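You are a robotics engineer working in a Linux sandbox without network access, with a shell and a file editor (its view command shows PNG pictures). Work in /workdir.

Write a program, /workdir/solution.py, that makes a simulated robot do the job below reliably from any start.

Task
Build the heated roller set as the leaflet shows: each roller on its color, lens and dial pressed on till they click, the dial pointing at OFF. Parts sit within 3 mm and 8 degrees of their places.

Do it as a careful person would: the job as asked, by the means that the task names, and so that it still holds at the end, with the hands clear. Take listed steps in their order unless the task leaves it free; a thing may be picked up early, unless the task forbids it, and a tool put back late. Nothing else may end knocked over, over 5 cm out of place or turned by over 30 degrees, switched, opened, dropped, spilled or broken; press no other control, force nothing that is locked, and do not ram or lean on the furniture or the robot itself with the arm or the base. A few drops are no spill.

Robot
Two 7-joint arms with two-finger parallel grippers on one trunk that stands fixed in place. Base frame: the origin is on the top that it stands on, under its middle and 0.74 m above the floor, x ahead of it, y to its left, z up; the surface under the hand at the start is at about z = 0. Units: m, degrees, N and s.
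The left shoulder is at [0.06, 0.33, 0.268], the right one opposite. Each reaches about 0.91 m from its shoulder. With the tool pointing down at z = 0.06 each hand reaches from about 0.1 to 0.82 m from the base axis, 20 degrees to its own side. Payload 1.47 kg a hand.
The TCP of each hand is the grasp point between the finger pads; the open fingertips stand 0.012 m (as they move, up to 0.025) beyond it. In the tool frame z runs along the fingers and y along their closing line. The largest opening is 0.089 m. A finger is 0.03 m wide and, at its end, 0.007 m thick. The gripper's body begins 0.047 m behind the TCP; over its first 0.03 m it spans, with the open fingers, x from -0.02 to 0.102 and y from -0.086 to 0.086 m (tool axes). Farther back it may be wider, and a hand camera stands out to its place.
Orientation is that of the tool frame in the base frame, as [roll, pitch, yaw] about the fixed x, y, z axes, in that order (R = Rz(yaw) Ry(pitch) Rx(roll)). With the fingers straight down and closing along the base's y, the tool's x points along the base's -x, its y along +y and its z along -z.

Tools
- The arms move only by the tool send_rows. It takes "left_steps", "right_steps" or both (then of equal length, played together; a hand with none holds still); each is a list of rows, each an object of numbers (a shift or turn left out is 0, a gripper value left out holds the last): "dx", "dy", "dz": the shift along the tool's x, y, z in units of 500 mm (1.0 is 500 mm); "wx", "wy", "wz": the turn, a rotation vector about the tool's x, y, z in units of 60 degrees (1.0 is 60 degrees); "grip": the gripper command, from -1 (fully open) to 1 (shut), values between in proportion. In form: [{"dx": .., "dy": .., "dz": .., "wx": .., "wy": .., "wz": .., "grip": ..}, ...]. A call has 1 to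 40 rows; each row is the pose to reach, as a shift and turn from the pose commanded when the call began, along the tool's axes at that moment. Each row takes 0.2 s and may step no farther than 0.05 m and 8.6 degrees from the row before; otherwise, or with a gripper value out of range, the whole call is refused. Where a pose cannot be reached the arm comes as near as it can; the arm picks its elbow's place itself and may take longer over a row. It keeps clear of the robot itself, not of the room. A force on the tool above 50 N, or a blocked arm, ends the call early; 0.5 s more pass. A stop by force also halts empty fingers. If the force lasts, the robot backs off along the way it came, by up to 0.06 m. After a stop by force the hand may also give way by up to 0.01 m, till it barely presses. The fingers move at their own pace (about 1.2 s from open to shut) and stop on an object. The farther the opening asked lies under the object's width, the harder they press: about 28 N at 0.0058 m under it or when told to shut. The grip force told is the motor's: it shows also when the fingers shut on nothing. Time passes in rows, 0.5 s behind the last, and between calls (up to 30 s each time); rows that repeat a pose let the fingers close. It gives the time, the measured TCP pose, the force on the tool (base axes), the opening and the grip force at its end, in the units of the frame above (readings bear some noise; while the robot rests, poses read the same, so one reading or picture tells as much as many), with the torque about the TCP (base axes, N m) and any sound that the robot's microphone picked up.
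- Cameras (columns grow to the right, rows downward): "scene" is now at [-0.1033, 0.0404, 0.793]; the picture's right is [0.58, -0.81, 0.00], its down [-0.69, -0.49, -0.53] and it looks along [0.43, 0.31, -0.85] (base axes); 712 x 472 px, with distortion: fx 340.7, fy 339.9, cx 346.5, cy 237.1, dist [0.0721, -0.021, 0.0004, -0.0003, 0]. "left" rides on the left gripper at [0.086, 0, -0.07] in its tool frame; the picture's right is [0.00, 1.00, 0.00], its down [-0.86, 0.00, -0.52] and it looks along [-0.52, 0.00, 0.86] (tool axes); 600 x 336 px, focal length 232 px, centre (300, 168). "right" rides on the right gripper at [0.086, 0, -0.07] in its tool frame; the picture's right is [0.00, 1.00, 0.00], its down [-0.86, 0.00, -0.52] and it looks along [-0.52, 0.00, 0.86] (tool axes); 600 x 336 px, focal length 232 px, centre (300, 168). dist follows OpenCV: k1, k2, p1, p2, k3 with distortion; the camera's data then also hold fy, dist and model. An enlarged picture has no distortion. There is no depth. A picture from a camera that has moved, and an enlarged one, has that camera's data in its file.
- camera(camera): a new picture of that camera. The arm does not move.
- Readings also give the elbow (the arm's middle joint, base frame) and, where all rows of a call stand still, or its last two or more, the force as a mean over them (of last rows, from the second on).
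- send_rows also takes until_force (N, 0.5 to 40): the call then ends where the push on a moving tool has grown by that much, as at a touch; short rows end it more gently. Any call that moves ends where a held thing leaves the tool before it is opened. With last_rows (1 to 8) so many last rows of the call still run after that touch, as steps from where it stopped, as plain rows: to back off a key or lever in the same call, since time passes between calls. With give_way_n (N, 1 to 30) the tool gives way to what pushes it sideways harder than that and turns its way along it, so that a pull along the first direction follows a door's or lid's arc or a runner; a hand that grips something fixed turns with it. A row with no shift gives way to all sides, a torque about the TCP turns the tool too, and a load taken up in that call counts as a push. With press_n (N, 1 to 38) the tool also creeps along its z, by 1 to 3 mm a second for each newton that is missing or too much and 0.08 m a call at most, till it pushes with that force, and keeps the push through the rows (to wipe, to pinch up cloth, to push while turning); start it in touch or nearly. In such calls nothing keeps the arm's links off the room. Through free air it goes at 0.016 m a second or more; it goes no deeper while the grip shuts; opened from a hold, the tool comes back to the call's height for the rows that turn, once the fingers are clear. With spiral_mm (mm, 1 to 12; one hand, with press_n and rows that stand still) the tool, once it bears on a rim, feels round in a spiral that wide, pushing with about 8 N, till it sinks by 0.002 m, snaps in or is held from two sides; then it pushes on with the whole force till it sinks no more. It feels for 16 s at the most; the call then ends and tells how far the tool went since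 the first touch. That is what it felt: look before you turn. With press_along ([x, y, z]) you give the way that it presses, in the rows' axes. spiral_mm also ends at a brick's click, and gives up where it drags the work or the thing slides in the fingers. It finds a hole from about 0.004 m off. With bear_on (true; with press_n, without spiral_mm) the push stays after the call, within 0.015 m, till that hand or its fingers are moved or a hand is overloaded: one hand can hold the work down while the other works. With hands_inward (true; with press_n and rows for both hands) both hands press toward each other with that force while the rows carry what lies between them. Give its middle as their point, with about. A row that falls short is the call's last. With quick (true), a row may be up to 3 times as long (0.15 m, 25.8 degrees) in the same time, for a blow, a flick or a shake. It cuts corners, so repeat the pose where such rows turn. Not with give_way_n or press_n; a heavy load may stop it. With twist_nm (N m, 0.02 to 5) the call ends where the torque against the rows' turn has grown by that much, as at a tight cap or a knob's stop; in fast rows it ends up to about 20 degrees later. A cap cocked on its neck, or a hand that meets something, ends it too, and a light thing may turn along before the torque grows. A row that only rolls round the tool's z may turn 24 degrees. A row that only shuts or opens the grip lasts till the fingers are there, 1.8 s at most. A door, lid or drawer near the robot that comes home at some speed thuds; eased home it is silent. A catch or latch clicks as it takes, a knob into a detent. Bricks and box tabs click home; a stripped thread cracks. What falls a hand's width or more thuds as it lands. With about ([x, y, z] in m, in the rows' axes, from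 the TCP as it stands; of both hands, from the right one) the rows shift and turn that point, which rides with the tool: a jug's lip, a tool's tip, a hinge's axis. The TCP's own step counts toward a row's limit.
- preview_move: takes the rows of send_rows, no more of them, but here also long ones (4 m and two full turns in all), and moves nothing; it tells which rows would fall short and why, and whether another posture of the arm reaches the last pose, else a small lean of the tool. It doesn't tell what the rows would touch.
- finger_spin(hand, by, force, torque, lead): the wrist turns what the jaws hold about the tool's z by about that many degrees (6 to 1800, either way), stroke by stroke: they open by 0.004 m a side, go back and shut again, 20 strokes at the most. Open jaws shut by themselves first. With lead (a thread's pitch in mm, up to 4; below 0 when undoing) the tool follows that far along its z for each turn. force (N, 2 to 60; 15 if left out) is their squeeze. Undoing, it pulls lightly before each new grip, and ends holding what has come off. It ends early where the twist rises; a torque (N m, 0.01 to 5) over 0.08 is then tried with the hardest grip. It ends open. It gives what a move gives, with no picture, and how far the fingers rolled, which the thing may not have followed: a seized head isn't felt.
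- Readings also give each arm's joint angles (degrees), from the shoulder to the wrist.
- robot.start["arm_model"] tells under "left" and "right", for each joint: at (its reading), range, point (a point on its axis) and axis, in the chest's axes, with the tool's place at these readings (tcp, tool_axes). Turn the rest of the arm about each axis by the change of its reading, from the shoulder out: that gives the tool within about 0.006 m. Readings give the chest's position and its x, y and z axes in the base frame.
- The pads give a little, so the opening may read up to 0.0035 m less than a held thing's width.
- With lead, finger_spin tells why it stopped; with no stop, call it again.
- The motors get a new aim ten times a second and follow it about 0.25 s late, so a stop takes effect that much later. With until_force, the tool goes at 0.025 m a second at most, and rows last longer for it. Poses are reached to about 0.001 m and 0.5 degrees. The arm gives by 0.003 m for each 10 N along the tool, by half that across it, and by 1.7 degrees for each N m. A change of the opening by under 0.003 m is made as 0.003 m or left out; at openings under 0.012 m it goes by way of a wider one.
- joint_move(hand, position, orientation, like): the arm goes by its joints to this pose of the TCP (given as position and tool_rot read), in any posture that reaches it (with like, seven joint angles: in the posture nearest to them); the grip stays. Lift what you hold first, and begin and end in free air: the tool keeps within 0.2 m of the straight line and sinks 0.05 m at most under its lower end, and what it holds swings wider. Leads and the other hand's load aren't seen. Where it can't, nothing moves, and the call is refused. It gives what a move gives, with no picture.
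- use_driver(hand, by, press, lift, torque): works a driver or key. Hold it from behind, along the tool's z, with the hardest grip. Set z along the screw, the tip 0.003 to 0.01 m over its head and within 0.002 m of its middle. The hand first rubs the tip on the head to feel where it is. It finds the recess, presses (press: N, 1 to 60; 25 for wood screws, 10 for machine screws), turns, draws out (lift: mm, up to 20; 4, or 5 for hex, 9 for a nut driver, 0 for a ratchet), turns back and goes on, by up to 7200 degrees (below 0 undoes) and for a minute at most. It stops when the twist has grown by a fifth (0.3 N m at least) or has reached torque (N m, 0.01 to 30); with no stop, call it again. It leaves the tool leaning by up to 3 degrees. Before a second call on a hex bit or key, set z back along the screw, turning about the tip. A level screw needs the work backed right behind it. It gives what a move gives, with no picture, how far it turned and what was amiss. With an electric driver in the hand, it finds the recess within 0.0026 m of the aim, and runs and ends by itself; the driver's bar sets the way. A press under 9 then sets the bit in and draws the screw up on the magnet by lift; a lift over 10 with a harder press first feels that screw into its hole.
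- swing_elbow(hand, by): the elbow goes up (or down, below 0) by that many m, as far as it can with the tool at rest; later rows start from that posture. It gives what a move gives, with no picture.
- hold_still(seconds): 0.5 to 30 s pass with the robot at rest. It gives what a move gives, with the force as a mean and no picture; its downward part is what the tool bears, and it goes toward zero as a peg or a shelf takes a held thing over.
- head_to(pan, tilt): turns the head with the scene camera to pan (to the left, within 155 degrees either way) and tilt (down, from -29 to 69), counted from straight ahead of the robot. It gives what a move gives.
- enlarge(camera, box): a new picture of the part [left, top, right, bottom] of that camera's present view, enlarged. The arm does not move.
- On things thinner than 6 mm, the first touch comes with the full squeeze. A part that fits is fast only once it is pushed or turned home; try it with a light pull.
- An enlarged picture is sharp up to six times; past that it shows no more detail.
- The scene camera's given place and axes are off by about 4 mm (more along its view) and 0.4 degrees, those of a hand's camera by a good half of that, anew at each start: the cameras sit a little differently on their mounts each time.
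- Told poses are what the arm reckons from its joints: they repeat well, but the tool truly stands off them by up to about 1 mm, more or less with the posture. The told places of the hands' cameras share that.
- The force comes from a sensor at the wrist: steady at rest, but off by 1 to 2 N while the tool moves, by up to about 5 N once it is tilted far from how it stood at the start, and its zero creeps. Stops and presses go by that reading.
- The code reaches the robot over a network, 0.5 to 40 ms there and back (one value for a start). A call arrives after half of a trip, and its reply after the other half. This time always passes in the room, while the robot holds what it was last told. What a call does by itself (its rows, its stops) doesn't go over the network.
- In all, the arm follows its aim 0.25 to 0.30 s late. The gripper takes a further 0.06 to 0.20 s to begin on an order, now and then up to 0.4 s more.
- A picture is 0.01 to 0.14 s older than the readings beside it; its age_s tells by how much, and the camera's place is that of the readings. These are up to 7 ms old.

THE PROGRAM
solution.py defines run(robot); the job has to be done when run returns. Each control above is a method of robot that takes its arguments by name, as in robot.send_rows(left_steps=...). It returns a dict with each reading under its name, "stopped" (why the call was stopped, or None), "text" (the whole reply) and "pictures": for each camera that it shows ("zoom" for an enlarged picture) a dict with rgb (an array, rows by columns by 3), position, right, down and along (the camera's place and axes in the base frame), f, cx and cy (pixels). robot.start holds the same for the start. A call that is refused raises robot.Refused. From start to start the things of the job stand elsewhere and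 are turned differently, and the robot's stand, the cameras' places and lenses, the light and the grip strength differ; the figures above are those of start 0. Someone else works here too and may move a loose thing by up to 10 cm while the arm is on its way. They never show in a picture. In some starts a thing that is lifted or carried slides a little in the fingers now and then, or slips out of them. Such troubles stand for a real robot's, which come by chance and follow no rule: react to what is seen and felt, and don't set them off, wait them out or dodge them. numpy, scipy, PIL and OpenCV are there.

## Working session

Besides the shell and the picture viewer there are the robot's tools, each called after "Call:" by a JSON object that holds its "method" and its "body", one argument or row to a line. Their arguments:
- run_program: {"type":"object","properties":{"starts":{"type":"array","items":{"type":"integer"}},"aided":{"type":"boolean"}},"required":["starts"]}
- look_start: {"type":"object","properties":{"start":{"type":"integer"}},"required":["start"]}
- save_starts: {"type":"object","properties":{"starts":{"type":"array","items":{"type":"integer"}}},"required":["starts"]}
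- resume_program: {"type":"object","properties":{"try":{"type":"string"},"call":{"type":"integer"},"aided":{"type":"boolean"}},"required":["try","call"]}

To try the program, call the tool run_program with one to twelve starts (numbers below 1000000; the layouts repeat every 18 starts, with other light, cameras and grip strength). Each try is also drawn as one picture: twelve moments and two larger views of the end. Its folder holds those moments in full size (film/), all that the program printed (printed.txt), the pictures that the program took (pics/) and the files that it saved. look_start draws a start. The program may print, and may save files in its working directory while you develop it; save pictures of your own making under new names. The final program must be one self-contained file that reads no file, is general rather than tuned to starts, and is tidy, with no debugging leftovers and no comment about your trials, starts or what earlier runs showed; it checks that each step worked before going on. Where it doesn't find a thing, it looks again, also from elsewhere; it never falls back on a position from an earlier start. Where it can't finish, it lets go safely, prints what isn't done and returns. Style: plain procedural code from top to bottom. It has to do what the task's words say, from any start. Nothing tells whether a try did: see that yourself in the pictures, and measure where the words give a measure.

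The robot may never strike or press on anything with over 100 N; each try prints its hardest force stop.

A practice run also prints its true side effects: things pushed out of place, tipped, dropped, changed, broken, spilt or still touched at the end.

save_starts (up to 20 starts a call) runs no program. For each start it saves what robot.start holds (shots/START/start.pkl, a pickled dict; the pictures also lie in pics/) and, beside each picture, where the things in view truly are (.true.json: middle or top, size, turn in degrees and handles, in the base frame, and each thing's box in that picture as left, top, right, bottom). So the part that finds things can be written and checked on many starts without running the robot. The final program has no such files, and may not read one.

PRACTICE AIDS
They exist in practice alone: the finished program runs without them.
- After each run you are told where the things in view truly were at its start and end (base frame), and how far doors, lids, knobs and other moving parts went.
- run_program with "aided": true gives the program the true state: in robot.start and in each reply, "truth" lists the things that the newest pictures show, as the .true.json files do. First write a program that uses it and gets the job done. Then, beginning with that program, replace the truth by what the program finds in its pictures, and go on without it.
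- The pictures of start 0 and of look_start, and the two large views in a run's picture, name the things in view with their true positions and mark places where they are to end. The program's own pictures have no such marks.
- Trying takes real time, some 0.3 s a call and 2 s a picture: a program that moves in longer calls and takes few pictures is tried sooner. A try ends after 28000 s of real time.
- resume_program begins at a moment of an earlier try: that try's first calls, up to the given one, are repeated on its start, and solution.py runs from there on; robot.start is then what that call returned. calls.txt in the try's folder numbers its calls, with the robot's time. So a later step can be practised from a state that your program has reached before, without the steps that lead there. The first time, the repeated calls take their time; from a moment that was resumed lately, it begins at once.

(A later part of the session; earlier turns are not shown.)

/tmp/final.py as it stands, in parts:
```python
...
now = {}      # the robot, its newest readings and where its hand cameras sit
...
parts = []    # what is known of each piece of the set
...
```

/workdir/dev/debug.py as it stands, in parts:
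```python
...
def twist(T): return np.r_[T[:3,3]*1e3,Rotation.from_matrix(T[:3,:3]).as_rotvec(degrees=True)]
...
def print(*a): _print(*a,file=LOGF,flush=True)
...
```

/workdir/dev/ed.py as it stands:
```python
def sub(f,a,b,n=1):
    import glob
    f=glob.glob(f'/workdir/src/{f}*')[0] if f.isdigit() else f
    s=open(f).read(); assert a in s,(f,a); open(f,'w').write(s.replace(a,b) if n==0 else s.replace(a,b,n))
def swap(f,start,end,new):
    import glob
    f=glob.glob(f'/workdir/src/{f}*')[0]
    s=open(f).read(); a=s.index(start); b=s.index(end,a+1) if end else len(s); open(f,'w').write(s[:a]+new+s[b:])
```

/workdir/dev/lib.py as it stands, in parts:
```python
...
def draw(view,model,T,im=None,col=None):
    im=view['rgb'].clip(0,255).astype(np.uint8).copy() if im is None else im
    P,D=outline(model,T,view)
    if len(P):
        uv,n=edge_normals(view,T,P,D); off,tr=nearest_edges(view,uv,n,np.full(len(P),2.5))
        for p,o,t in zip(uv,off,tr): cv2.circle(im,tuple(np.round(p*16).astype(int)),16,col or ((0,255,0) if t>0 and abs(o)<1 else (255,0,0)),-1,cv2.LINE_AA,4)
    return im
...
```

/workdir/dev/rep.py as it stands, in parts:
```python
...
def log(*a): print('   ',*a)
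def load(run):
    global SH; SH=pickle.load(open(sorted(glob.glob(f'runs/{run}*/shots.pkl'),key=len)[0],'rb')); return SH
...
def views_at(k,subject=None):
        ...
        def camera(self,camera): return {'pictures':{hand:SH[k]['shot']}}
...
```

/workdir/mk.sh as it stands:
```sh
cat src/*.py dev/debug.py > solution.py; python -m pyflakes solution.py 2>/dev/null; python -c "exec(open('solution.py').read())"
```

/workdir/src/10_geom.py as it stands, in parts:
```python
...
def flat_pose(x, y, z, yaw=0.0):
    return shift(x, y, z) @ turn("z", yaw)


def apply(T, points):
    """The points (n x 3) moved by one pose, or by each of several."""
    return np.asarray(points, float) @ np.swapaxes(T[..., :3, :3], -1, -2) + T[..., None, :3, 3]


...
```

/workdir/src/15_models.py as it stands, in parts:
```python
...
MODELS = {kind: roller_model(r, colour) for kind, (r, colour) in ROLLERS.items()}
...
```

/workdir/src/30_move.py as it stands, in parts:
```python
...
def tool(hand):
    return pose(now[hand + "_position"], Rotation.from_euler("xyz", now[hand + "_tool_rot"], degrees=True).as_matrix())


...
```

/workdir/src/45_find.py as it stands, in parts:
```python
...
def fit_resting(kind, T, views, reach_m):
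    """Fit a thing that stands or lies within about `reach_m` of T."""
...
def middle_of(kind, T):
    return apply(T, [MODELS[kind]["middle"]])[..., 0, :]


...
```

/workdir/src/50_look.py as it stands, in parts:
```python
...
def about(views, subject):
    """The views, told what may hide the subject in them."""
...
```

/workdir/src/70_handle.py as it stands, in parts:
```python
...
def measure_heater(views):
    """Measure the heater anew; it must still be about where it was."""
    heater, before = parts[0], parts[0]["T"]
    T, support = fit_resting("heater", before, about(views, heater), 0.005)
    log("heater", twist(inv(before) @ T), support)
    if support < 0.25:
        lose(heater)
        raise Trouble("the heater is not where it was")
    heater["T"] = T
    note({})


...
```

View /workdir/pics/a.png

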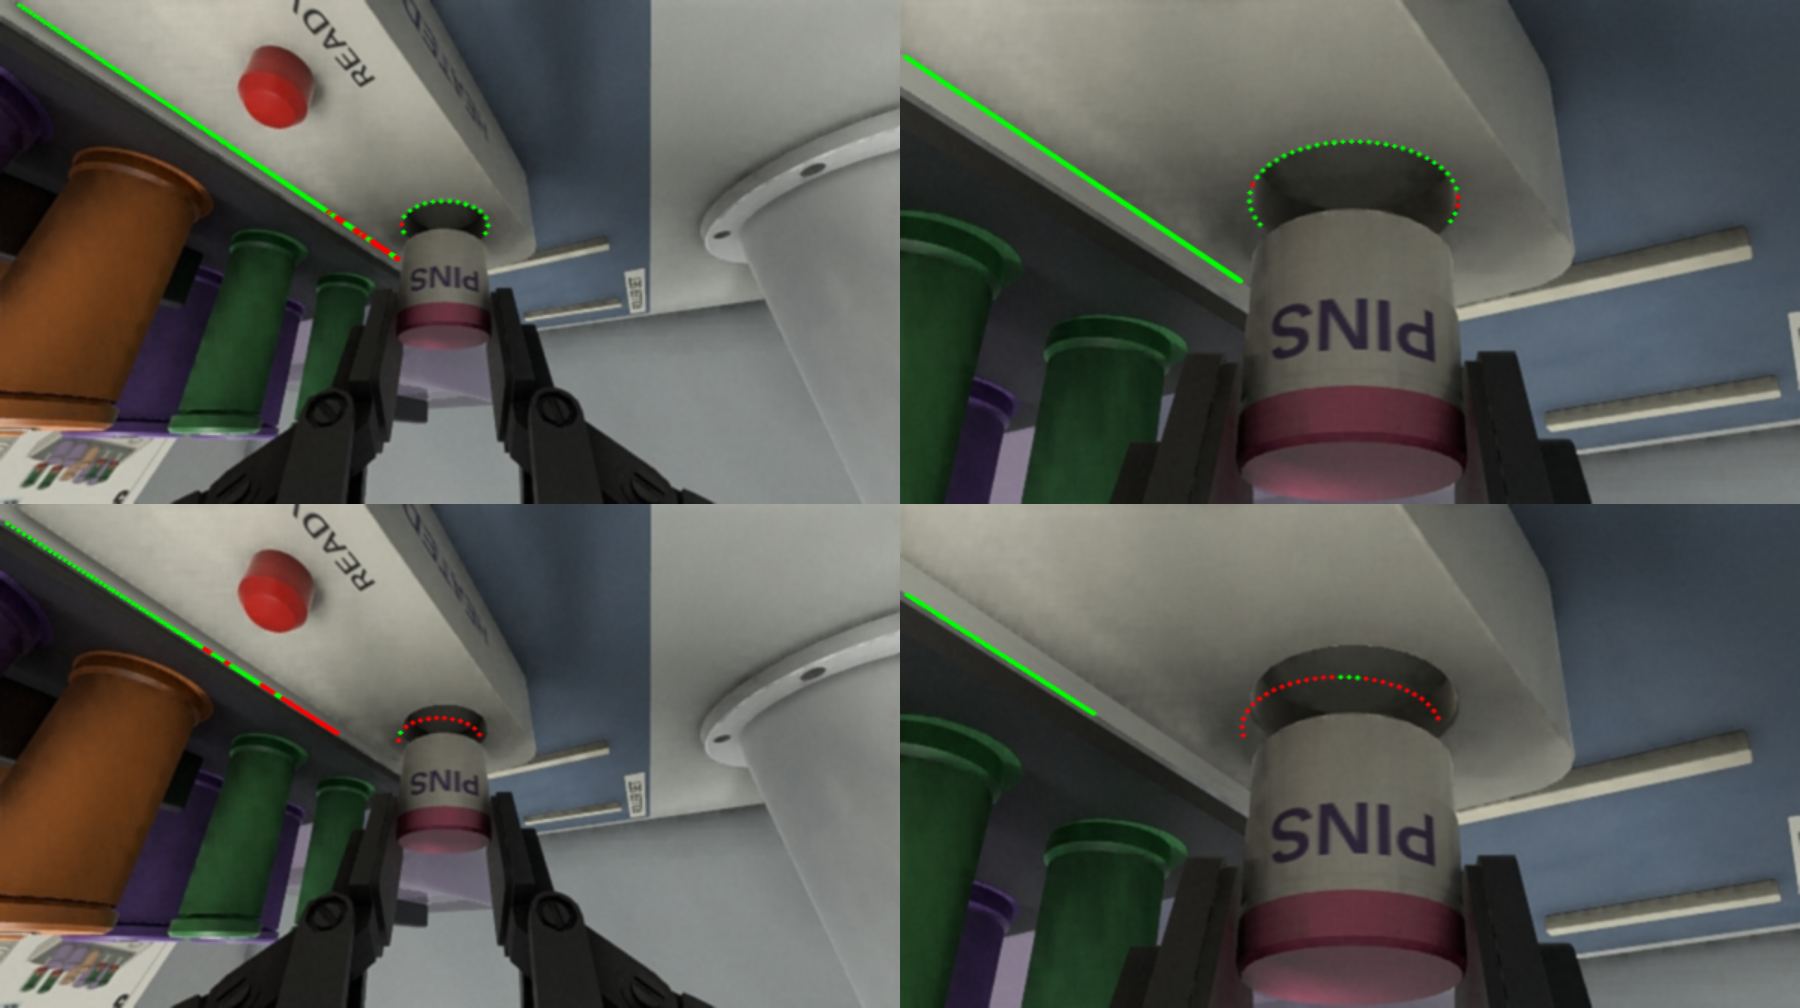

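```bash
cd /workdir; export OMP_NUM_THREADS=1 OPENBLAS_NUM_THREADS=1; cat > dev/t62.py <<'E'
import sys,re,time
exec(open('dev/rep.py').read())
n=0; tt=[0,0]
for run in sys.argv[1:]:
    run=run.split('/')[-1]; load(run)
    ts={int(m) for m in re.findall(r'\[(\d+)\] heater \[',open(f'runs/{run}/log.txt').read())}
    for k,s in enumerate(SH):
        if s['shot']['f']<240 and round(s['now'].get('t',0)) in ts and s['parts'][0]['T'] is not None:
            v=views_at(k,0); T0=parts[0]['T']; n+=1
            t=time.time(); A,a=fit_resting('heater',T0,v,0.005); tt[0]+=time.time()-t
            t=time.time(); B,b=fit_resting('heater',T0,v,0.001); tt[1]+=time.time()-t
            d=twist(inv(A)@B)
            if norm(d[:2])>1.0 or abs(d[5])>0.6:
                print(run,k,[p['name'] for p in parts if p['hand']],'wide',twist(inv(T0)@A)[[0,1,5]].round(1),round(a,2),'narrow',twist(inv(T0)@B)[[0,1,5]].round(1),round(b,2),flush=True)
print(n,np.array(tt)/n)
E
R=($(ls -d runs/038_* runs/041_* runs/037_*)); echo ${#R[@]}; (python dev/t62.py ${R[@]:0:13} > /tmp/a1.txt 2>&1 &) ; python dev/t62.py ${R[@]:13} > /tmp/a2.txt 2>&1; sleep 20; cat /tmp/a1.txt /tmp/a2.txt
```

```text
26
037_start36 134 [] wide [ 2.4  6.8 -0.4] 0.4 narrow [0.9 0.9 1.3] 0.27
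037_start49 131 ['cover'] wide [ 4.4 -0.5  0.2] 0.47 narrow [ 0.3 -0.2 -0.1] 0.36
037_start49 134 [] wide [-4.7  0.8 -0.1] 0.46 narrow [-1.   0.7 -0.1] 0.45
569 [0.149 0.146]
038_start55 120 [] wide [ 4.8  0.2 -0.9] 0.52 narrow [-0.1  0.3 -1. ] 0.42
038_start56 90 [] wide [ 0.9 -1.  -0. ] 0.75 narrow [-0.2 -0.6 -0.1] 0.8
038_start61 152 ['lens'] wide [-1.  -1.3  1.4] 0.49 narrow [-0.4  1.2 -0.1] 0.52
038_start67 129 ['cover'] wide [ 3.4 -0.   0.1] 0.58 narrow [1.3 0.  0.1] 0.64
038_start70 180 [] wide [ 5.3 -0.1  0.2] 0.51 narrow [ 0.8 -0.2  0.2] 0.45
041_start98 166 ['pin tub'] wide [-5.   5.5 -0.3] 0.66 narrow [ 0.9 -0.4 -0.3] 0.89
041_start98 168 ['pin tub'] wide [ 5.7 -5.5 -0. ] 0.69 narrow [ 0.8 -2.3 -0.1] 0.35
041_start98 169 ['pin tub'] wide [-1.   4.9 -0.1] 0.63 narrow [ 0.3 -0.7 -0.2] 0.9
041_start98 171 [] wide [ 1.5 -4.7 -0.2] 0.74 narrow [ 1.3 -1.2 -0.3] 0.51
589 [0.146 0.143]
```

```bash
cd /workdir; for r in 037_start49 038_start67 038_start55 038_start70; do echo $r; grep -A40 "plan cover" runs/$r/log.txt | grep -E "heater|press|lowered|touched|^the|held" | tail -14 | cut -c1-130; done
```

```text
037_start49
    [659] held cover [-0.91  0.14 -1.4   0.04 -0.3   0.1 ] 0.7704
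    [659] heater [ 4.36 -0.54 -0.11  0.05 -0.02  0.25] 0.4677
    [662] held cover [-0.15  0.01 -0.13  0.02  0.01 -0.09] 0.763
    [665] held cover [-0.04  0.04  0.02  0.02  0.04  0.  ] 0.7333
    [670] lowered 0.0085 [0.2, 0.1, -1.3] [-0.04, 0.06, -0.01]
    [674] STOP stopped in row 8 (left hand): it sank and bears again, or is held from two sides
    [674] press 10 {'spiral_mm': 5} 0.1537 False [-0.4, -0.2, -1.5] [-0.01, -0.11, -0.05]
    [679] heater [-4.71  0.78 -0.01 -0.   -0.   -0.13] 0.4615
038_start67
    [627] held cover [ 1.46 -0.24 -2.18 -0.06  0.39 -0.3 ] 0.777
    [627] heater [-0.48 -0.19 -0.11 -0.05  0.02  0.2 ] 0.8252
    [629] held cover [-0.29  0.18 -0.27  0.06  0.33  0.12] 0.7681
    [629] heater [ 0.22  0.05 -0.09  0.    0.05  0.06] 0.7376
    [637] lowered -0.0001 [2.8, 0.4, -2.3] [-0.15, -0.18, -0.1]
    [646] touched cover True 0.0009
    [650] heater [-0.67  0.02  0.2  -0.09  0.01  0.08] 0.6588
038_start55
    [608] held cover [-1.37 -0.39 -1.34 -0.07 -0.01  0.03] 0.6565
    [608] heater [-0.99  0.08  0.03 -0.    0.02  0.29] 0.7917
    [610] held cover [-0.1   0.16 -0.35  0.06 -0.15 -0.02] 0.7812
    [610] heater [ 0.36  0.12 -0.17  0.06 -0.03 -0.17] 0.7537
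    [616] lowered 0.0068 [-0.5, 0.0, -2.5] [0.0, -0.06, 0.01]
    [634] press 10 {'spiral_mm': 5} 0.1491 False [5.3, -2.2, 4.6] [-0.02, -0.18, 0.03]
    [647] touched cover True 0.0009
    [650] heater [ 4.79  0.17 -0.04 -0.01 -0.01 -0.87] 0.6944
038_start70
    [866] STOP stopped in row 5 (left hand): the held thing left the tool
the cover is no longer between the fingers
    [891] held cover [-1.59 -0.85  0.43 -0.41  1.25 -0.05] 0.6573
    [891] heater [ 0.93  0.29 -0.07 -0.02 -0.02 -0.19] 0.7857
    [894] held cover [ 0.55  0.03 -1.37 -0.06 -1.16  0.17] 0.7153
    [894] heater [ 0.06 -0.06 -0.12 -0.   -0.07 -0.13] 0.7704
    [899] lowered 0.0093 [0.2, 0.1, -2.2] [0.01, 0.06, -0.02]
    [917] press 10 {'spiral_mm': 5} 0.1493 False [5.2, -3.9, 6.6] [0.08, -0.06, -0.04]
    [930] touched cover True 0.0011
    [934] heater [ 4.98 -0.19 -0.1   0.02 -0.04  0.4 ] 0.6944
```

```bash
cd /workdir; export OMP_NUM_THREADS=1 OPENBLAS_NUM_THREADS=1; for r in runs/039_*; do python - $r <<'E'
import sys
L=[l.split() for l in open(sys.argv[1]+'/calls.txt')]
t=[float(l[1]) for l in L]
print(sys.argv[1], 'end',t[-1],[(round(t[i]),round(t[i]-t[i-1],1)) for i in range(1,len(t)) if L[i][3]=='send_rows' and t[i]-t[i-1]>4.6])
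E
done
cat > dev/t63.py <<'E'
exec(open('dev/rep.py').read())
load('037_start49'); v=views_at(131,0); T0=parts[0]['T']
A,a=fit_resting('heater',T0,v,0.005); B,b=fit_resting('heater',T0,v,0.001)
ims=[cv2.resize(draw(v[0],MODELS['heater'],X,None),(900,504)) for X in (A,B)]
cv2.imwrite('pics/a.png',np.hstack(ims)[...,::-1])
E
python dev/t63.py
```

```text
runs/039_start101 end 673.7 [(54, 30.2), (658, 17.8)]
runs/039_start102 end 755.6 [(56, 31.1)]
runs/039_start103 end 703.9 [(104, 17.7)]
runs/039_start105 end 718.2 [(55, 31.2), (699, 17.9)]
runs/039_start106 end 648.2 [(53, 28.6)]
runs/039_start107 end 682.3 [(54, 31.1), (667, 17.7)]
runs/039_start90 end 678.4 [(53, 29.6)]
runs/039_start92 end 716.0 [(54, 29.4), (511, 15.2), (696, 4.9)]
runs/039_start94 end 643.6 [(56, 29.4)]
runs/039_start96 end 642.6 [(54, 29.8)]
runs/039_start98 end 800.4 [(53, 29.2), (622, 16.7), (655, 16.7), (688, 16.7)]
runs/039_start99 end 709.9 [(54, 31.1), (694, 17.9)]
```

View /workdir/pics/a.png

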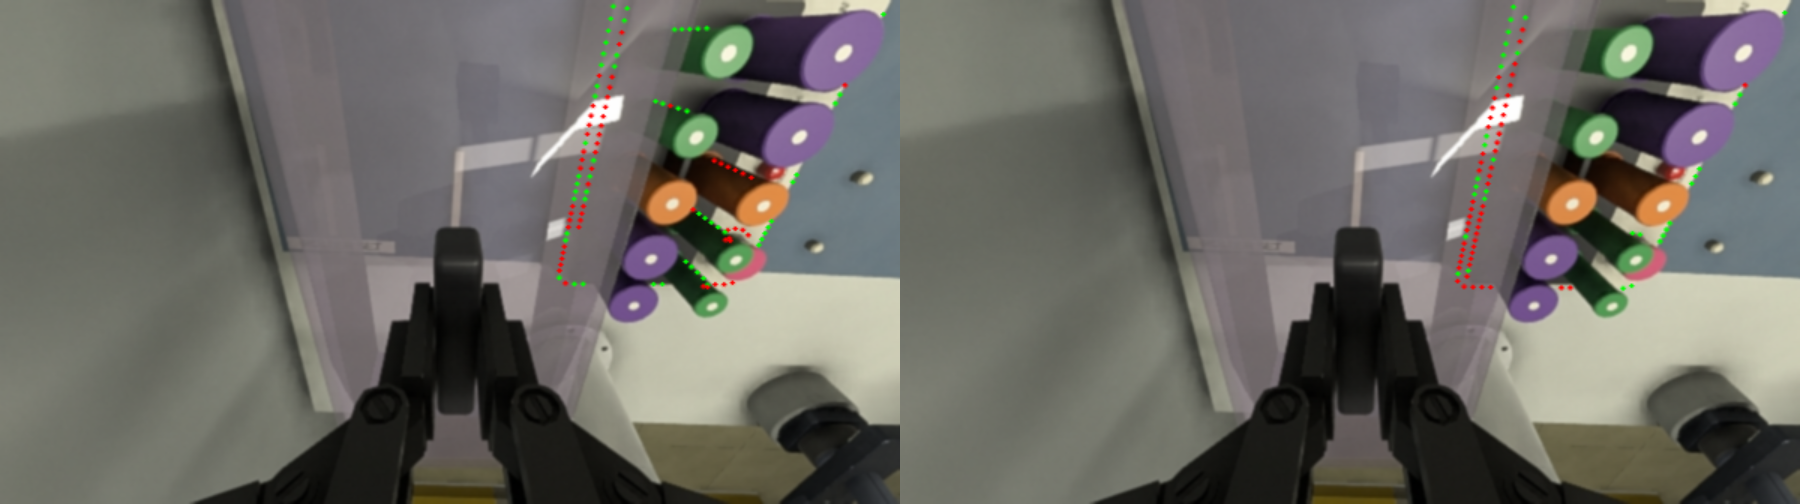

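```bash
cd /workdir; python - <<'E'
exec(open('dev/ed.py').read())
sub('70','''    """Measure the heater anew; it must still be about where it was."""
    heater, before = parts[0], parts[0]["T"]
    T, support = fit_resting("heater", before, about(views, heater), 0.005)
''','''    """Measure the heater anew; it must still be about where it was. A wide search alone may take one long edge for
    another beside it."""
    heater, before = parts[0], parts[0]["T"]
    fits = [fit_resting("heater", before, about(views, heater), reach_m) for reach_m in (0.001, 0.005)]
    T, support = max(fits, key=lambda found: found[1])
''')
E
cat >> dev/debug.py <<'E'
_log=log
def log(*a):
    _log(*a)
    if a[0] in ('lowered','check') and now['robot'].start.get('truth') and (parts[-1]['hand'] or a[1]=='cover'):
        tr={t['name']:t for t in now['robot'].camera(camera=now['busy hand']).get('truth',[])}
        if not all(k in tr for k in ('roller heater','roller cover','roller deck')): return
        H=flat_pose(*tr['roller heater']['centre'][:2],0,tr['roller heater']['yaw']); E=parts[0]['T']
        loc=lambda H,p:(apply(inv(H),[p])[0]*1000-(0,25,0)).round(1)
        _log('TRUTH',a[0],'cover',loc(H,tr['roller cover']['centre']),tr['roller cover']['yaw']-tr['roller heater']['yaw'],tr['roller cover']['tilt'],
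             'est',loc(E,middle_of('cover',parts[-1]['T'])),'deck',loc(H,tr['roller deck']['centre'])[:2],'heater err',loc(H,E[:3,3])[:2]+(0,25),'cam side',(inv(E)@tool(now['busy hand']))[:2,0].round(1))
E
sh mk.sh
```

```text
(no output)
```

Call:
{"method": "run_program", "body": {
  "starts": [99,101,105,107,109,111,113,118],
  "aided": true
}}

```text
start 99: the program ran to its end; ended at 712 s after 600 calls; force stops 0; side effects: none; picture: runs/042_start99/film.png
truly, at the start (base frame, m): roller heater middle [0.265, 0.274, 0.05], turned -90.0 degrees; large roller middle [0.376, -0.029, 0.031], turned 154.0 degrees; large roller middle [0.387, 0.051, 0.031], turned -6.0 degrees; medium roller middle [0.321, -0.01, 0.031], turned -92.0 degrees; small roller middle [0.35, 0.126, 0.031], turned -21.0 degrees; small roller middle [0.196, 0.028, 0.031], turned -167.0 degrees; small roller middle [0.281, 0.109, 0.031], turned -90.0 degrees; small roller middle [0.073, 0.199, 0.031], turned 169.0 degrees; medium roller middle [0.209, 0.129, 0.031], turned -2.0 degrees; large roller middle [0.481, 0.035, 0.031], turned -163.0 degrees; large roller middle [0.307, 0.047, 0.031], turned -92.0 degrees; pin tub middle [0.412, 0.107, 0.018], turned 96.0 degrees; roller cover middle [0.309, 0.526, 0.05], turned -83.0 degrees; heat dial middle [0.058, 0.061, 0.009], turned -175.0 degrees; lamp lens middle [0.121, 0.098, 0.007], turned -34.0 degrees; roller set leaflet middle [0.515, 0.398, 0.133], turned -87.0 degrees
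truly, at the end (base frame, m): roller heater middle [0.265, 0.275, 0.05], turned -90.0 degrees; roller deck middle [0.29, 0.274, 0.061], turned -90.0 degrees; large roller middle [0.263, 0.234, 0.083], turned -116.0 degrees; large roller middle [0.262, 0.194, 0.083], turned 54.0 degrees; medium roller middle [0.318, 0.275, 0.083], turned -2.0 degrees; small roller middle [0.318, 0.235, 0.083], turned -36.0 degrees; small roller middle [0.263, 0.355, 0.083], turned -153.0 degrees; small roller middle [0.263, 0.315, 0.083], turned -43.0 degrees; small roller middle [0.318, 0.194, 0.083], turned -44.0 degrees; medium roller middle [0.263, 0.275, 0.083], turned -2.0 degrees; large roller middle [0.318, 0.314, 0.083], turned -149.0 degrees; large roller middle [0.319, 0.354, 0.083], turned -61.0 degrees; pin tub middle [0.207, 0.35, 0.05], turned 171.0 degrees; roller cover middle [0.291, 0.275, 0.092], turned -90.0 degrees; heat dial middle [0.206, 0.205, 0.051], turned -90.0 degrees; lamp lens middle [0.206, 0.275, 0.045], turned 120.0 degrees
    [170] REFUSED joint_move [ 36.03 -27.7   -7.56 144.48 -14.04  62.56 -81.  ] [ -28.2   12.3   89.6  122.5  -34.6   73.1 -120.6] it found no way there; nothing moved
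    [170] REFUSED joint_move [  31.49  -13.38   32.37  124.69  -19.13   62.08 -119.6 ] [ -28.2   12.3   89.6  122.5  -34.6   73.1 -120.6] it found no way there; nothing m
    [170] REFUSED joint_move [  10.91  -22.5    12.4   138.88    4.12   65.73 -103.32] [ -28.2   12.3   89.6  122.5  -34.6   73.1 -120.6] it found no way there; nothing m
The roller set is built.
    [712] cpu 69.7366 pictures 141
real 1283

start 101: the program ran to its end; ended at 668 s after 559 calls; force stops 0; side effects: none; picture: runs/042_start101/film.png
truly, at the start (base frame, m): roller heater middle [0.36, 0.181, 0.05], turned -86.0 degrees; roller deck middle [0.27, 0.432, 0.02], turned -90.0 degrees; large roller middle [0.407, -0.123, 0.031], turned -88.0 degrees; large roller middle [0.641, -0.038, 0.031], turned 110.0 degrees; medium roller middle [0.309, -0.116, 0.031], turned -90.0 degrees; small roller middle [0.526, 0.045, 0.031], turned -68.0 degrees; small roller middle [0.309, -0.054, 0.031], turned -90.0 degrees; small roller middle [0.429, -0.009, 0.031], turned -133.0 degrees; small roller middle [0.092, 0.055, 0.031], turned 41.0 degrees; medium roller middle [0.309, 0.009, 0.031], turned -90.0 degrees; large roller middle [0.473, -0.065, 0.031], turned -96.0 degrees; large roller middle [0.356, -0.055, 0.031], turned -83.0 degrees; pin tub middle [0.135, 0.137, 0.018], turned -177.0 degrees; roller cover middle [0.417, 0.432, 0.05], turned -90.0 degrees; heat dial middle [0.174, -0.067, 0.009], turned 160.0 degrees; lamp lens middle [0.239, -0.142, 0.007], turned 43.0 degrees
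truly, at the end (base frame, m): roller heater middle [0.36, 0.181, 0.05], turned -86.0 degrees; roller deck middle [0.386, 0.183, 0.061], turned -86.0 degrees; large roller middle [0.361, 0.141, 0.083], turned -54.0 degrees; large roller middle [0.408, 0.264, 0.083], turned 84.0 degrees; medium roller middle [0.358, 0.181, 0.083], turned -26.0 degrees; small roller middle [0.42, 0.106, 0.083], turned -79.0 degrees; small roller middle [0.352, 0.26, 0.083], turned -41.0 degrees; small roller middle [0.354, 0.221, 0.083], turned -143.0 degrees; small roller middle [0.417, 0.146, 0.083], turned 61.0 degrees; medium roller middle [0.413, 0.185, 0.083], turned -56.0 degrees; large roller middle [0.364, 0.101, 0.083], turned -46.0 degrees; large roller middle [0.41, 0.224, 0.083], turned -4.0 degrees; pin tub middle [0.297, 0.252, 0.05], turned 172.0 degrees; roller cover middle [0.386, 0.182, 0.092], turned -86.0 degrees; heat dial middle [0.307, 0.107, 0.051], turned -87.0 degrees; lamp lens middle [0.302, 0.176, 0.045], turned 138.0 degrees
The roller set is built.
    [668] cpu 59.1685 pictures 131
real 1198

start 105: the program crashed; ended at 680 s after 557 calls; force stops 0; side effects: none; picture: runs/042_start105/film.png
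truly, at the start (base frame, m): roller heater middle [0.365, 0.274, 0.05], turned -90.0 degrees; roller deck middle [0.119, 0.484, 0.017], turned -25.0 degrees; large roller middle [0.381, -0.016, 0.031], turned -90.0 degrees; large roller middle [0.48, -0.022, 0.031], turned -172.0 degrees; medium roller middle [0.309, -0.016, 0.031], turned -90.0 degrees; small roller middle [0.461, 0.093, 0.031], turned 30.0 degrees; small roller middle [0.239, 0.035, 0.031], turned 59.0 degrees; small roller middle [0.242, 0.218, 0.031], turned -99.0 degrees; small roller middle [0.163, 0.201, 0.031], turned 87.0 degrees; medium roller middle [0.231, 0.087, 0.031], turned 153.0 degrees; large roller middle [0.5, 0.044, 0.031], turned -10.0 degrees; large roller middle [0.331, 0.074, 0.031], turned -89.0 degrees; pin tub middle [0.136, 0.149, 0.018], turned -48.0 degrees; roller cover middle [0.452, 0.53, 0.05], turned -93.0 degrees; heat dial middle [0.154, 0.09, 0.009], turned -127.0 degrees; lamp lens middle [0.148, -0.008, 0.007], turned 45.0 degrees
truly, at the end (base frame, m): roller heater middle [0.365, 0.273, 0.05], turned -90.0 degrees; roller deck middle [0.39, 0.273, 0.061], turned 90.0 degrees; large roller middle [0.418, 0.314, 0.083], turned -75.0 degrees; large roller middle [0.362, 0.233, 0.083], turned -156.0 degrees; medium roller middle [0.361, 0.274, 0.083], turned -15.0 degrees; small roller middle [0.362, 0.314, 0.083], turned 0.0 degrees; small roller middle [0.418, 0.233, 0.083], turned 104.0 degrees; small roller middle [0.417, 0.193, 0.083], turned -54.0 degrees; small roller middle [0.362, 0.354, 0.083], turned 102.0 degrees; medium roller middle [0.418, 0.273, 0.083], turned -133.0 degrees; large roller middle [0.361, 0.194, 0.083], turned 4.0 degrees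; large roller middle [0.418, 0.353, 0.083], turned -89.0 degrees; pin tub middle [0.306, 0.349, 0.05], turned 167.0 degrees; roller cover middle [0.517, 0.528, 0.05], turned -117.0 degrees; heat dial middle [0.306, 0.204, 0.051], turned -91.0 degrees; lamp lens middle [0.306, 0.274, 0.045], turned -62.0 degrees
    [66] REFUSED joint_move [-37.67 -45.47   5.11 135.65 -13.57 101.54  48.84] [ -60.2  -67.3  -52.5  171.5  -22.    74.4 -100.1] it found no way there; nothing moved
    [66] REFUSED joint_move [-69.9  -38.08  38.82 152.    18.64  78.77 124.37] [ -60.2  -67.3  -52.5  171.5  -22.    74.4 -100.1] it found no way there; nothing moved
    [66] REFUSED joint_move [-54.37 -44.64  18.6  148.86 100.07  98.9  117.35] [ -60.2  -67.3  -52.5  171.5  -22.    74.4 -100.1] it found no way there; nothing moved
the deck is no longer between the fingers
the cover is no longer between the fingers
real 1214
Traceback (most recent call last):
  File "solution.py", line 2136, in run
    try: _run(robot)
         ~~~~^^^^^^^
  File "solution.py", line 2093, in run
    finish()
    ~~~~~~^^
  File "solution.py", line 2069, in finish
    install(part)
    ~~~~~~~^^^^^^
  File "solution.py", line 2014, in install
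    find_all()
    ~~~~~~~~^^
  File "solution.py", line 1387, in find_all
    search_seats(views)
    ~~~~~~~~~~~~^^^^^^^
  File "solution.py", line 1372, in search_seats
    T = seen_on_seat(part, views) if part["due"] and parts[0]["T"] is not None else None
        ~~~~~~~~~~~~^^^^^^^^^^^^^
  File "solution.py", line 1327, in seen_on_seat
    log("check", part["name"], twist(inv(place) @ T), support, belief(kind, T, support, views))
    ~~~^^^^^^^^^^^^^^^^^^^^^^^^^^^^^^^^^^^^^^^^^^^^^^^^^^^^^^^^^^^^^^^^^^^^^^^^^^^^^^^^^^^^^^^^
  File "solution.py", line 2151, in log
    'est',loc(E,middle_of('cover',parts[-1]['T'])),'deck',loc(H,tr['roller deck']['centre'])[:2],'heater err',loc(H,E[:3,3])[:2]+(0,25),'cam side',(inv(E)@tool(now['busy hand']))[:2,0].round(1))
                ~~~~~~~~~^^^^^^^^^^^^^^^^^^^^^^^^
  File "solution.py", line 1044, in middle_of
    return apply(T, [MODELS[kind]["middle"]])[..., 0, :]
           ~~~~~^^^^^^^^^^^^^^^^^^^^^^^^^^^^^
  File "solution.py", line 61, in apply
    return np.asarray(points, float) @ np.swapaxes(T[..., :3, :3], -1, -2) + T[..., None, :3, 3]
                                                   ~^^^^^^^^^^^^^
TypeError: 'NoneType' object is not subscriptable

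start 107: the program ran to its end; ended at 707 s after 589 calls; force stops 0; side effects: none; picture: runs/042_start107/film.png
truly, at the start (base frame, m): roller heater middle [0.365, 0.274, 0.05], turned -90.0 degrees; roller deck middle [0.192, 0.497, 0.018], turned -19.0 degrees; large roller middle [0.353, -0.02, 0.031], turned -83.0 degrees; large roller middle [0.552, 0.09, 0.031], turned -107.0 degrees; medium roller middle [0.287, -0.045, 0.031], turned 130.0 degrees; small roller middle [0.362, 0.105, 0.031], turned -15.0 degrees; small roller middle [0.309, 0.046, 0.031], turned -90.0 degrees; small roller middle [0.478, 0.112, 0.031], turned 169.0 degrees; small roller middle [0.212, 0.104, 0.031], turned -82.0 degrees; medium roller middle [0.309, 0.109, 0.031], turned -90.0 degrees; large roller middle [0.494, 0.056, 0.031], turned -87.0 degrees; large roller middle [0.404, 0.051, 0.031], turned -78.0 degrees; pin tub middle [0.208, 0.233, 0.018], turned 122.0 degrees; roller cover middle [0.421, 0.531, 0.05], turned -87.0 degrees; heat dial middle [0.06, 0.151, 0.009], turned 35.0 degrees; lamp lens middle [0.082, 0.038, 0.007], turned 56.0 degrees
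truly, at the end (base frame, m): roller heater middle [0.365, 0.276, 0.05], turned -90.0 degrees; roller deck middle [0.389, 0.276, 0.061], turned -90.0 degrees; large roller middle [0.362, 0.236, 0.083], turned 3.0 degrees; large roller middle [0.419, 0.316, 0.083], turned -47.0 degrees; medium roller middle [0.363, 0.276, 0.083], turned -110.0 degrees; small roller middle [0.418, 0.196, 0.083], turned 0.0 degrees; small roller middle [0.418, 0.236, 0.083], turned -90.0 degrees; small roller middle [0.362, 0.316, 0.083], turned -169.0 degrees; small roller middle [0.363, 0.356, 0.083], turned -7.0 degrees; medium roller middle [0.418, 0.276, 0.083], turned -60.0 degrees; large roller middle [0.362, 0.196, 0.083], turned -42.0 degrees; large roller middle [0.419, 0.355, 0.083], turned -48.0 degrees; pin tub middle [0.307, 0.351, 0.05], turned 47.0 degrees; roller cover middle [0.391, 0.276, 0.092], turned -90.0 degrees; heat dial middle [0.306, 0.206, 0.051], turned -90.0 degrees; lamp lens middle [0.306, 0.276, 0.045], turned 26.0 degrees
the deck is no longer between the fingers
    [292] REFUSED joint_move [ 17.9  -27.17  13.09 122.63  -6.34  62.89 -91.25] [ -29.8   17.4   91.4  129.8  -21.6   52.6 -134.7] it found no way there; nothing moved
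    [292] REFUSED joint_move [-14.29 -15.86  18.41 125.65  -2.    49.56 -78.54] [ -29.8   17.4   91.4  129.8  -21.6   52.6 -134.7] it found no way there; nothing moved
    [326] REFUSED joint_move [  7.54 -12.74  20.66 106.5   54.34  70.17 -71.88] [-69.4  22.7 120.1 141.5 -24.6  53.2 -21.8] it found no way there; nothing moved
    [328] REFUSED joint_move [ 14.53 -17.25   0.25 138.88   0.06  58.64 -75.  ] [-89.1  18.2 106.7 110.8 -20.1  60.6  12. ] it found no way there; nothing moved
The roller set is built.
    [706] cpu 65.736 pictures 134
real 1262

start 109: the program ran to its end; ended at 671 s after 548 calls; force stops 0; side effects: none; picture: runs/042_start109/film.png
truly, at the start (base frame, m): roller heater middle [0.294, 0.325, 0.05], turned -87.0 degrees; roller deck middle [0.055, 0.512, 0.013], turned -164.0 degrees; large roller middle [0.307, 0.017, 0.031], turned -91.0 degrees; large roller middle [0.528, 0.119, 0.031], turned -71.0 degrees; medium roller middle [0.259, 0.035, 0.031], turned -90.0 degrees; small roller middle [0.518, 0.192, 0.031], turned -163.0 degrees; small roller middle [0.378, 0.163, 0.031], turned 77.0 degrees; small roller middle [0.331, 0.159, 0.031], turned -90.0 degrees; small roller middle [0.161, 0.269, 0.031], turned -168.0 degrees; medium roller middle [0.259, 0.159, 0.031], turned -90.0 degrees; large roller middle [0.472, 0.117, 0.031], turned -88.0 degrees; large roller middle [0.354, 0.099, 0.031], turned -57.0 degrees; pin tub middle [0.039, 0.183, 0.018], turned 51.0 degrees; roller cover middle [0.369, 0.581, 0.05], turned -92.0 degrees; heat dial middle [0.117, 0.183, 0.009], turned -115.0 degrees; lamp lens middle [0.149, 0.003, 0.007], turned 96.0 degrees
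truly, at the end (base frame, m): roller heater middle [0.294, 0.325, 0.05], turned -87.0 degrees; roller deck middle [0.319, 0.326, 0.061], turned 93.0 degrees; large roller middle [0.294, 0.285, 0.083], turned -104.0 degrees; large roller middle [0.295, 0.246, 0.083], turned -15.0 degrees; medium roller middle [0.347, 0.328, 0.083], turned -64.0 degrees; small roller middle [0.351, 0.249, 0.083], turned -162.0 degrees; small roller middle [0.29, 0.365, 0.083], turned 109.0 degrees; small roller middle [0.349, 0.288, 0.083], turned -38.0 degrees; small roller middle [0.287, 0.405, 0.083], turned 180.0 degrees; medium roller middle [0.292, 0.326, 0.083], turned -57.0 degrees; large roller middle [0.346, 0.368, 0.083], turned -18.0 degrees; large roller middle [0.344, 0.408, 0.083], turned -57.0 degrees; pin tub middle [0.232, 0.397, 0.05], turned -142.0 degrees; roller cover middle [0.32, 0.327, 0.092], turned -87.0 degrees; heat dial middle [0.239, 0.252, 0.051], turned -90.0 degrees; lamp lens middle [0.235, 0.322, 0.045], turned 101.0 degrees
things round the large roller are not as they were
the small roller is no longer between the fingers
The roller set is built.
    [670] cpu 63.2481 pictures 126
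real 1210

start 111: the program ran to its end; ended at 638 s after 524 calls; force stops 0; side effects: none; picture: runs/042_start111/film.png
truly, at the start (base frame, m): roller heater middle [0.388, 0.186, 0.05], turned -92.0 degrees; roller deck middle [0.259, 0.433, 0.02], turned -94.0 degrees; large roller middle [0.246, -0.022, 0.031], turned -81.0 degrees; large roller middle [0.409, -0.106, 0.031], turned -80.0 degrees; medium roller middle [0.28, -0.152, 0.031], turned -34.0 degrees; small roller middle [0.46, 0.032, 0.031], turned 32.0 degrees; small roller middle [0.227, 0.055, 0.031], turned -20.0 degrees; small roller middle [0.381, 0.009, 0.031], turned -90.0 degrees; small roller middle [0.152, 0.051, 0.031], turned -111.0 degrees; medium roller middle [0.313, 0.028, 0.031], turned -6.0 degrees; large roller middle [0.481, -0.066, 0.031], turned -101.0 degrees; large roller middle [0.325, -0.092, 0.031], turned -102.0 degrees; pin tub middle [0.199, 0.215, 0.018], turned 13.0 degrees; roller cover middle [0.431, 0.434, 0.05], turned -89.0 degrees; heat dial middle [0.151, -0.003, 0.009], turned 124.0 degrees; lamp lens middle [0.143, -0.152, 0.007], turned 172.0 degrees
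truly, at the end (base frame, m): roller heater middle [0.388, 0.186, 0.05], turned -92.0 degrees; roller deck middle [0.413, 0.185, 0.061], turned -92.0 degrees; large roller middle [0.443, 0.265, 0.083], turned -37.0 degrees; large roller middle [0.383, 0.106, 0.083], turned -67.0 degrees; medium roller middle [0.441, 0.185, 0.083], turned -21.0 degrees; small roller middle [0.439, 0.145, 0.083], turned 15.0 degrees; small roller middle [0.387, 0.266, 0.083], turned 9.0 degrees; small roller middle [0.386, 0.226, 0.083], turned -107.0 degrees; small roller middle [0.439, 0.105, 0.083], turned -128.0 degrees; medium roller middle [0.385, 0.186, 0.083], turned 8.0 degrees; large roller middle [0.443, 0.225, 0.083], turned -28.0 degrees; large roller middle [0.384, 0.146, 0.083], turned -59.0 degrees; pin tub middle [0.331, 0.263, 0.05], turned -4.0 degrees; roller cover middle [0.414, 0.184, 0.092], turned -92.0 degrees; heat dial middle [0.327, 0.118, 0.051], turned -91.0 degrees; lamp lens middle [0.329, 0.188, 0.045], turned -104.0 degrees
The roller set is built.
    [638] cpu 59.2375 pictures 121
real 1116

start 113: the program ran to its end; ended at 729 s after 596 calls; force stops 0; side effects: none; picture: runs/042_start113/film.png
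truly, at the start (base frame, m): roller heater middle [0.367, 0.27, 0.05], turned -89.0 degrees; roller deck middle [0.17, 0.511, 0.017], turned -113.0 degrees; large roller middle [0.367, -0.034, 0.031], turned -99.0 degrees; large roller middle [0.548, -0.009, 0.031], turned -94.0 degrees; medium roller middle [0.309, -0.016, 0.031], turned -90.0 degrees; small roller middle [0.453, 0.109, 0.031], turned -90.0 degrees; small roller middle [0.248, 0.092, 0.031], turned 123.0 degrees; small roller middle [0.381, 0.109, 0.031], turned -90.0 degrees; small roller middle [0.066, 0.116, 0.031], turned -86.0 degrees; medium roller middle [0.206, 0.163, 0.031], turned -110.0 degrees; large roller middle [0.45, 0.007, 0.031], turned -96.0 degrees; large roller middle [0.33, 0.035, 0.031], turned -88.0 degrees; pin tub middle [0.176, 0.271, 0.018], turned 55.0 degrees; roller cover middle [0.427, 0.52, 0.05], turned -95.0 degrees; heat dial middle [0.084, 0.056, 0.009], turned 21.0 degrees; lamp lens middle [0.121, 0.005, 0.007], turned 10.0 degrees
truly, at the end (base frame, m): roller heater middle [0.365, 0.27, 0.05], turned -89.0 degrees; roller deck middle [0.39, 0.27, 0.061], turned -89.0 degrees; large roller middle [0.363, 0.229, 0.083], turned -8.0 degrees; large roller middle [0.418, 0.31, 0.083], turned -63.0 degrees; medium roller middle [0.362, 0.27, 0.083], turned -44.0 degrees; small roller middle [0.419, 0.23, 0.083], turned -134.0 degrees; small roller middle [0.362, 0.35, 0.083], turned 154.0 degrees; small roller middle [0.42, 0.19, 0.083], turned -59.0 degrees; small roller middle [0.362, 0.31, 0.083], turned 79.0 degrees; medium roller middle [0.419, 0.271, 0.083], turned -130.0 degrees; large roller middle [0.363, 0.189, 0.083], turned -80.0 degrees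; large roller middle [0.418, 0.35, 0.083], turned -87.0 degrees; pin tub middle [0.304, 0.344, 0.05], turned -94.0 degrees; roller cover middle [0.391, 0.269, 0.092], turned -89.0 degrees; heat dial middle [0.307, 0.199, 0.051], turned -90.0 degrees; lamp lens middle [0.306, 0.269, 0.045], turned 87.0 degrees
    [268] REFUSED joint_move [  1.14 -22.98   9.96 137.78  -9.25  49.01 -88.91] [-23.9  15.3  92.8 121.8 -34.4  72.  -70.2] it found no way there; nothing moved
    [268] REFUSED joint_move [  1.29 -15.23  27.43 137.2  -24.51  58.47 -63.34] [-23.9  15.3  92.8 121.8 -34.4  72.  -70.2] it found no way there; nothing moved
the dial is not seen to point at OFF
    [652] REFUSED joint_move [  65.19   34.41    9.32   89.04  -34.28   33.64 -129.  ] [63.  40.9  5.4 56.7  5.6 62.4  5.1] it found no way there; nothing moved
    [652] REFUSED joint_move [  69.41   30.09    8.29   79.57  -29.44   52.95 -101.08] [63.  40.9  5.4 56.7  5.6 62.4  5.1] it found no way there; nothing moved
The roller set is built.
    [728] cpu 77.9014 pictures 141
real 1319

start 118: the program ran to its end; ended at 657 s after 530 calls; force stops 0; side effects: none; picture: runs/042_start118/film.png
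truly, at the start (base frame, m): roller heater middle [0.343, 0.228, 0.05], turned -92.0 degrees; roller deck middle [0.27, 0.483, 0.02], turned -90.0 degrees; large roller middle [0.417, -0.08, 0.031], turned -114.0 degrees; large roller middle [0.565, 0.013, 0.031], turned -155.0 degrees; medium roller middle [0.36, 0.012, 0.031], turned 28.0 degrees; small roller middle [0.453, 0.059, 0.031], turned -90.0 degrees; small roller middle [0.309, -0.003, 0.031], turned -90.0 degrees; small roller middle [0.381, 0.059, 0.031], turned -90.0 degrees; small roller middle [0.177, 0.141, 0.031], turned -31.0 degrees; medium roller middle [0.309, 0.059, 0.031], turned -90.0 degrees; large roller middle [0.497, 0.001, 0.031], turned -108.0 degrees; large roller middle [0.262, -0.012, 0.031], turned -91.0 degrees; pin tub middle [0.14, 0.262, 0.018], turned -38.0 degrees; roller cover middle [0.417, 0.483, 0.05], turned -90.0 degrees; heat dial middle [0.167, 0.026, 0.009], turned -80.0 degrees; lamp lens middle [0.086, -0.1, 0.007], turned -85.0 degrees
truly, at the end (base frame, m): roller heater middle [0.349, 0.225, 0.05], turned -91.0 degrees; roller deck middle [0.374, 0.225, 0.061], turned -91.0 degrees; large roller middle [0.346, 0.186, 0.083], turned -55.0 degrees; large roller middle [0.346, 0.146, 0.083], turned -113.0 degrees; medium roller middle [0.347, 0.226, 0.083], turned 57.0 degrees; small roller middle [0.402, 0.185, 0.083], turned -46.0 degrees; small roller middle [0.348, 0.305, 0.083], turned -77.0 degrees; small roller middle [0.401, 0.145, 0.083], turned 17.0 degrees; small roller middle [0.347, 0.266, 0.083], turned -32.0 degrees; medium roller middle [0.403, 0.225, 0.083], turned -121.0 degrees; large roller middle [0.403, 0.265, 0.083], turned -64.0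 degrees; large roller middle [0.404, 0.304, 0.083], turned -23.0 degrees; pin tub middle [0.292, 0.301, 0.05], turned 95.0 degrees; roller cover middle [0.375, 0.224, 0.092], turned -91.0 degrees; heat dial middle [0.289, 0.156, 0.051], turned -90.0 degrees; lamp lens middle [0.29, 0.226, 0.045], turned -121.0 degrees
The roller set is built.
    [656] cpu 59.5766 pictures 121
real 1257
```

```bash
cd /workdir; sed -i "s/if a\[0\] in ('lowered','check') and/if a[0] in ('lowered','check') and parts[-1]['T'] is not None and/" dev/debug.py; for r in runs/042_*; do echo $r; grep -A60 "plan cover" $r/log.txt | grep -E "TRUTH|spiral_mm|held cover" | cut -c5-190; done; grep -B12 -A3 "not seen to point" runs/042_start113/log.txt | cut -c1-150
```

```text
runs/042_start101
[643] held cover [-0.03 -0.27 -0.36  0.   -0.2  -0.15] 0.6444
[646] held cover [-1.2  -0.01  0.26  0.09  0.88 -0.04] 0.8271
[654] TRUTH lowered cover [ 0.7  0.  92. ] 0.0 0 est [-0.6  0.2 92.3] deck [-0.2  1.1] heater err [0.4 0.6] cam side [-1.  0.]
[668] TRUTH check cover [ 0.8  1.  92. ] 0.0 0 est [-0.   0.  91.7] deck [-0.2  1.1] heater err [0.2 0.9] cam side [-1.  0.]
runs/042_start105
runs/042_start107
[682] held cover [ 0.36 -0.09 -0.04 -0.02 -0.2   0.18] 0.7847
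[685] held cover [-0.55 -0.05  0.06 -0.02  0.3  -0.03] 0.8252
[693] TRUTH lowered cover [ 0.  0. 92.] 0.0 0 est [-0.4  0.1 92.6] deck [ 0. -1.] heater err [1.  0.1] cam side [-1.  0.]
[706] TRUTH check cover [ 0.  1. 92.] 0.0 0 est [-0.   0.  91.7] deck [ 0. -1.] heater err [1.1 0.5] cam side [-1. -0.]
runs/042_start109
[645] held cover [ 0.54  0.07 -0.23 -0.02 -0.2   0.1 ] 0.708
[648] held cover [-0.5   0.04  0.13  0.01  0.23 -0.07] 0.8099
[656] TRUTH lowered cover [ 0.3  0.  92. ] -1.0 0 est [ 0.5 -0.3 91.8] deck [0.3 0. ] heater err [-0.6  0.3] cam side [-1.  0.]
[670] TRUTH check cover [-0.6  1.1 92. ] 0.0 0 est [ 0.   0.  91.7] deck [0.3 0. ] heater err [-0.7  0.2] cam side [-1. -0.]
runs/042_start111
[613] held cover [ 0.02  0.16 -0.17  0.09  0.08 -0.  ] 0.6765
[616] held cover [ 0.16  0.24  0.17  0.18 -0.2   0.11] 0.8222
[624] TRUTH lowered cover [ 1.1  1.1 92. ] 0.0 0 est [ 0.2  0.5 92.3] deck [0.1 0. ] heater err [-0.8 -0.5] cam side [-1. -0.]
[638] TRUTH check cover [ 1.1  1.1 92. ] 0.0 0 est [ 0.  -0.  91.7] deck [0.1 0. ] heater err [-0.8 -0.9] cam side [-1.  0.]
runs/042_start113
[695] held cover [ 0.67 -0.02 -0.21  0.03 -0.28 -0.05] 0.7671
[698] held cover [-0.22 -0.26 -0.21 -0.13  0.26 -0.05] 0.7329
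[704] TRUTH lowered cover [  1.4  -0.  102. ] -1.0 0 est [  0.3   0.4 100.3] deck [ 0.4 -1. ] heater err [ 0.  -0.4] cam side [-1.  0.]
[708] press 10 {'spiral_mm': 5} 0.1488 False [0.2, 0.3, -1.5] [-0.03, 0.03, 0.01]
[725] TRUTH check cover [ 1.5  1.  92. ] 0.0 0 est [ 0.   0.  91.7] deck [ 0.4 -0. ] heater err [ 0.4 -0.4] cam side [-1. -0.]
[728] TRUTH check cover [ 1.5  1.  92. ] 0.0 0 est [ 0.   0.  91.7] deck [ 0.4 -0. ] heater err [ 0.2 -0.5] cam side [-0.8  0.5]
runs/042_start118
[613] held cover [ 2.92  0.29 -2.92  0.03 -0.01  0.09] 0.7536
[616] held cover [ 0.18  0.07 -0.03 -0.   -0.09 -0.03] 0.7681
[622] TRUTH lowered cover [  3.2  -0.9 101. ] 0.0 1 est [  0.2  -0.  101.4] deck [ 1.2 -0.9] heater err [ 0.7 -1.2] cam side [-1. -0.]
[640] press 10 {'spiral_mm': 5} 0.1517 False [-4.0, 4.6, 6.8] [0.14, 0.19, -0.05]
[656] TRUTH check cover [ 0.5  1.  92. ] 0.0 0 est [-0.   0.  91.7] deck [-0.4 -0. ] heater err [ 0.  -0.6] cam side [-1. -0.]
runs/042_start99
[688] held cover [-0.59 -0.08  0.08 -0.06  0.42  0.28] 0.7586
[690] held cover [-0.89 -0.07  0.5  -0.07  0.86  0.13] 0.7083
[698] TRUTH lowered cover [ 0.  1. 92.] 0.0 0 est [ 0.   0.1 92.5] deck [ 1. -0.] heater err [-0.3  0.2] cam side [-1.  0.]
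[712] TRUTH check cover [ 0.  1. 92.] 0.0 0 est [ 0.   0.  91.7] deck [ 1. -0.] heater err [-0.5  0.6] cam side [-1.  0.]
    [454] heater [-1.2  -0.08  0.08  0.13  0.04 -0.03] 0.7977
    [458] held dial [ 0.01 -0.04 -0.02  0.03 -0.06 -0.58] 0.7514
    [458] heater [ 0.11  0.12  0.2   0.04  0.01 -0.04] 0.7686
    [462] STOP stopped in row 6 (left hand): touch
    [464] lowered 0.0095 [0.8, -0.4, 0.7] [-0.01, 0.19, 0.15]
    [466] press 9 {'give_way_n': 2} 0.0816 False [-0.4, 0.6, 8.8] [0.08, 0.19, 0.16]
    [471] STOP stopped in row 8 (left hand): it sank and bears again, or is held from two sides
    [471] press 10 {'spiral_mm': 5} 0.0726 False [0.7, 0.0, 2.1] [0.02, 0.19, 0.13]
    [473] STOP stopped in row 3 (left hand): touch
    [475] in 0.0006
    [481] heater [ 0.43 -0.92 -0.42  0.04  0.09 -0.28] 0.9294
    [481] sight dial [ 2.56 -1.19 -0.22 -0.07 -0.   -6.01] 0.8962 0.9133
the dial is not seen to point at OFF
    [501] fallen dial 0.9527 [306.42 199.1   52.08] [-0.01 -0.    1.  ]
    [501] plan dial left 0 132 [ 27. -35.   1. 160.   0.  55.  39.] [ -0.    -0.    26.27 109.58 142.8    0.  ]
    [519] sight dial [-0.24 -0.05 -1.07  0.02  0.02 -0.75] 0.8498 0.941
```

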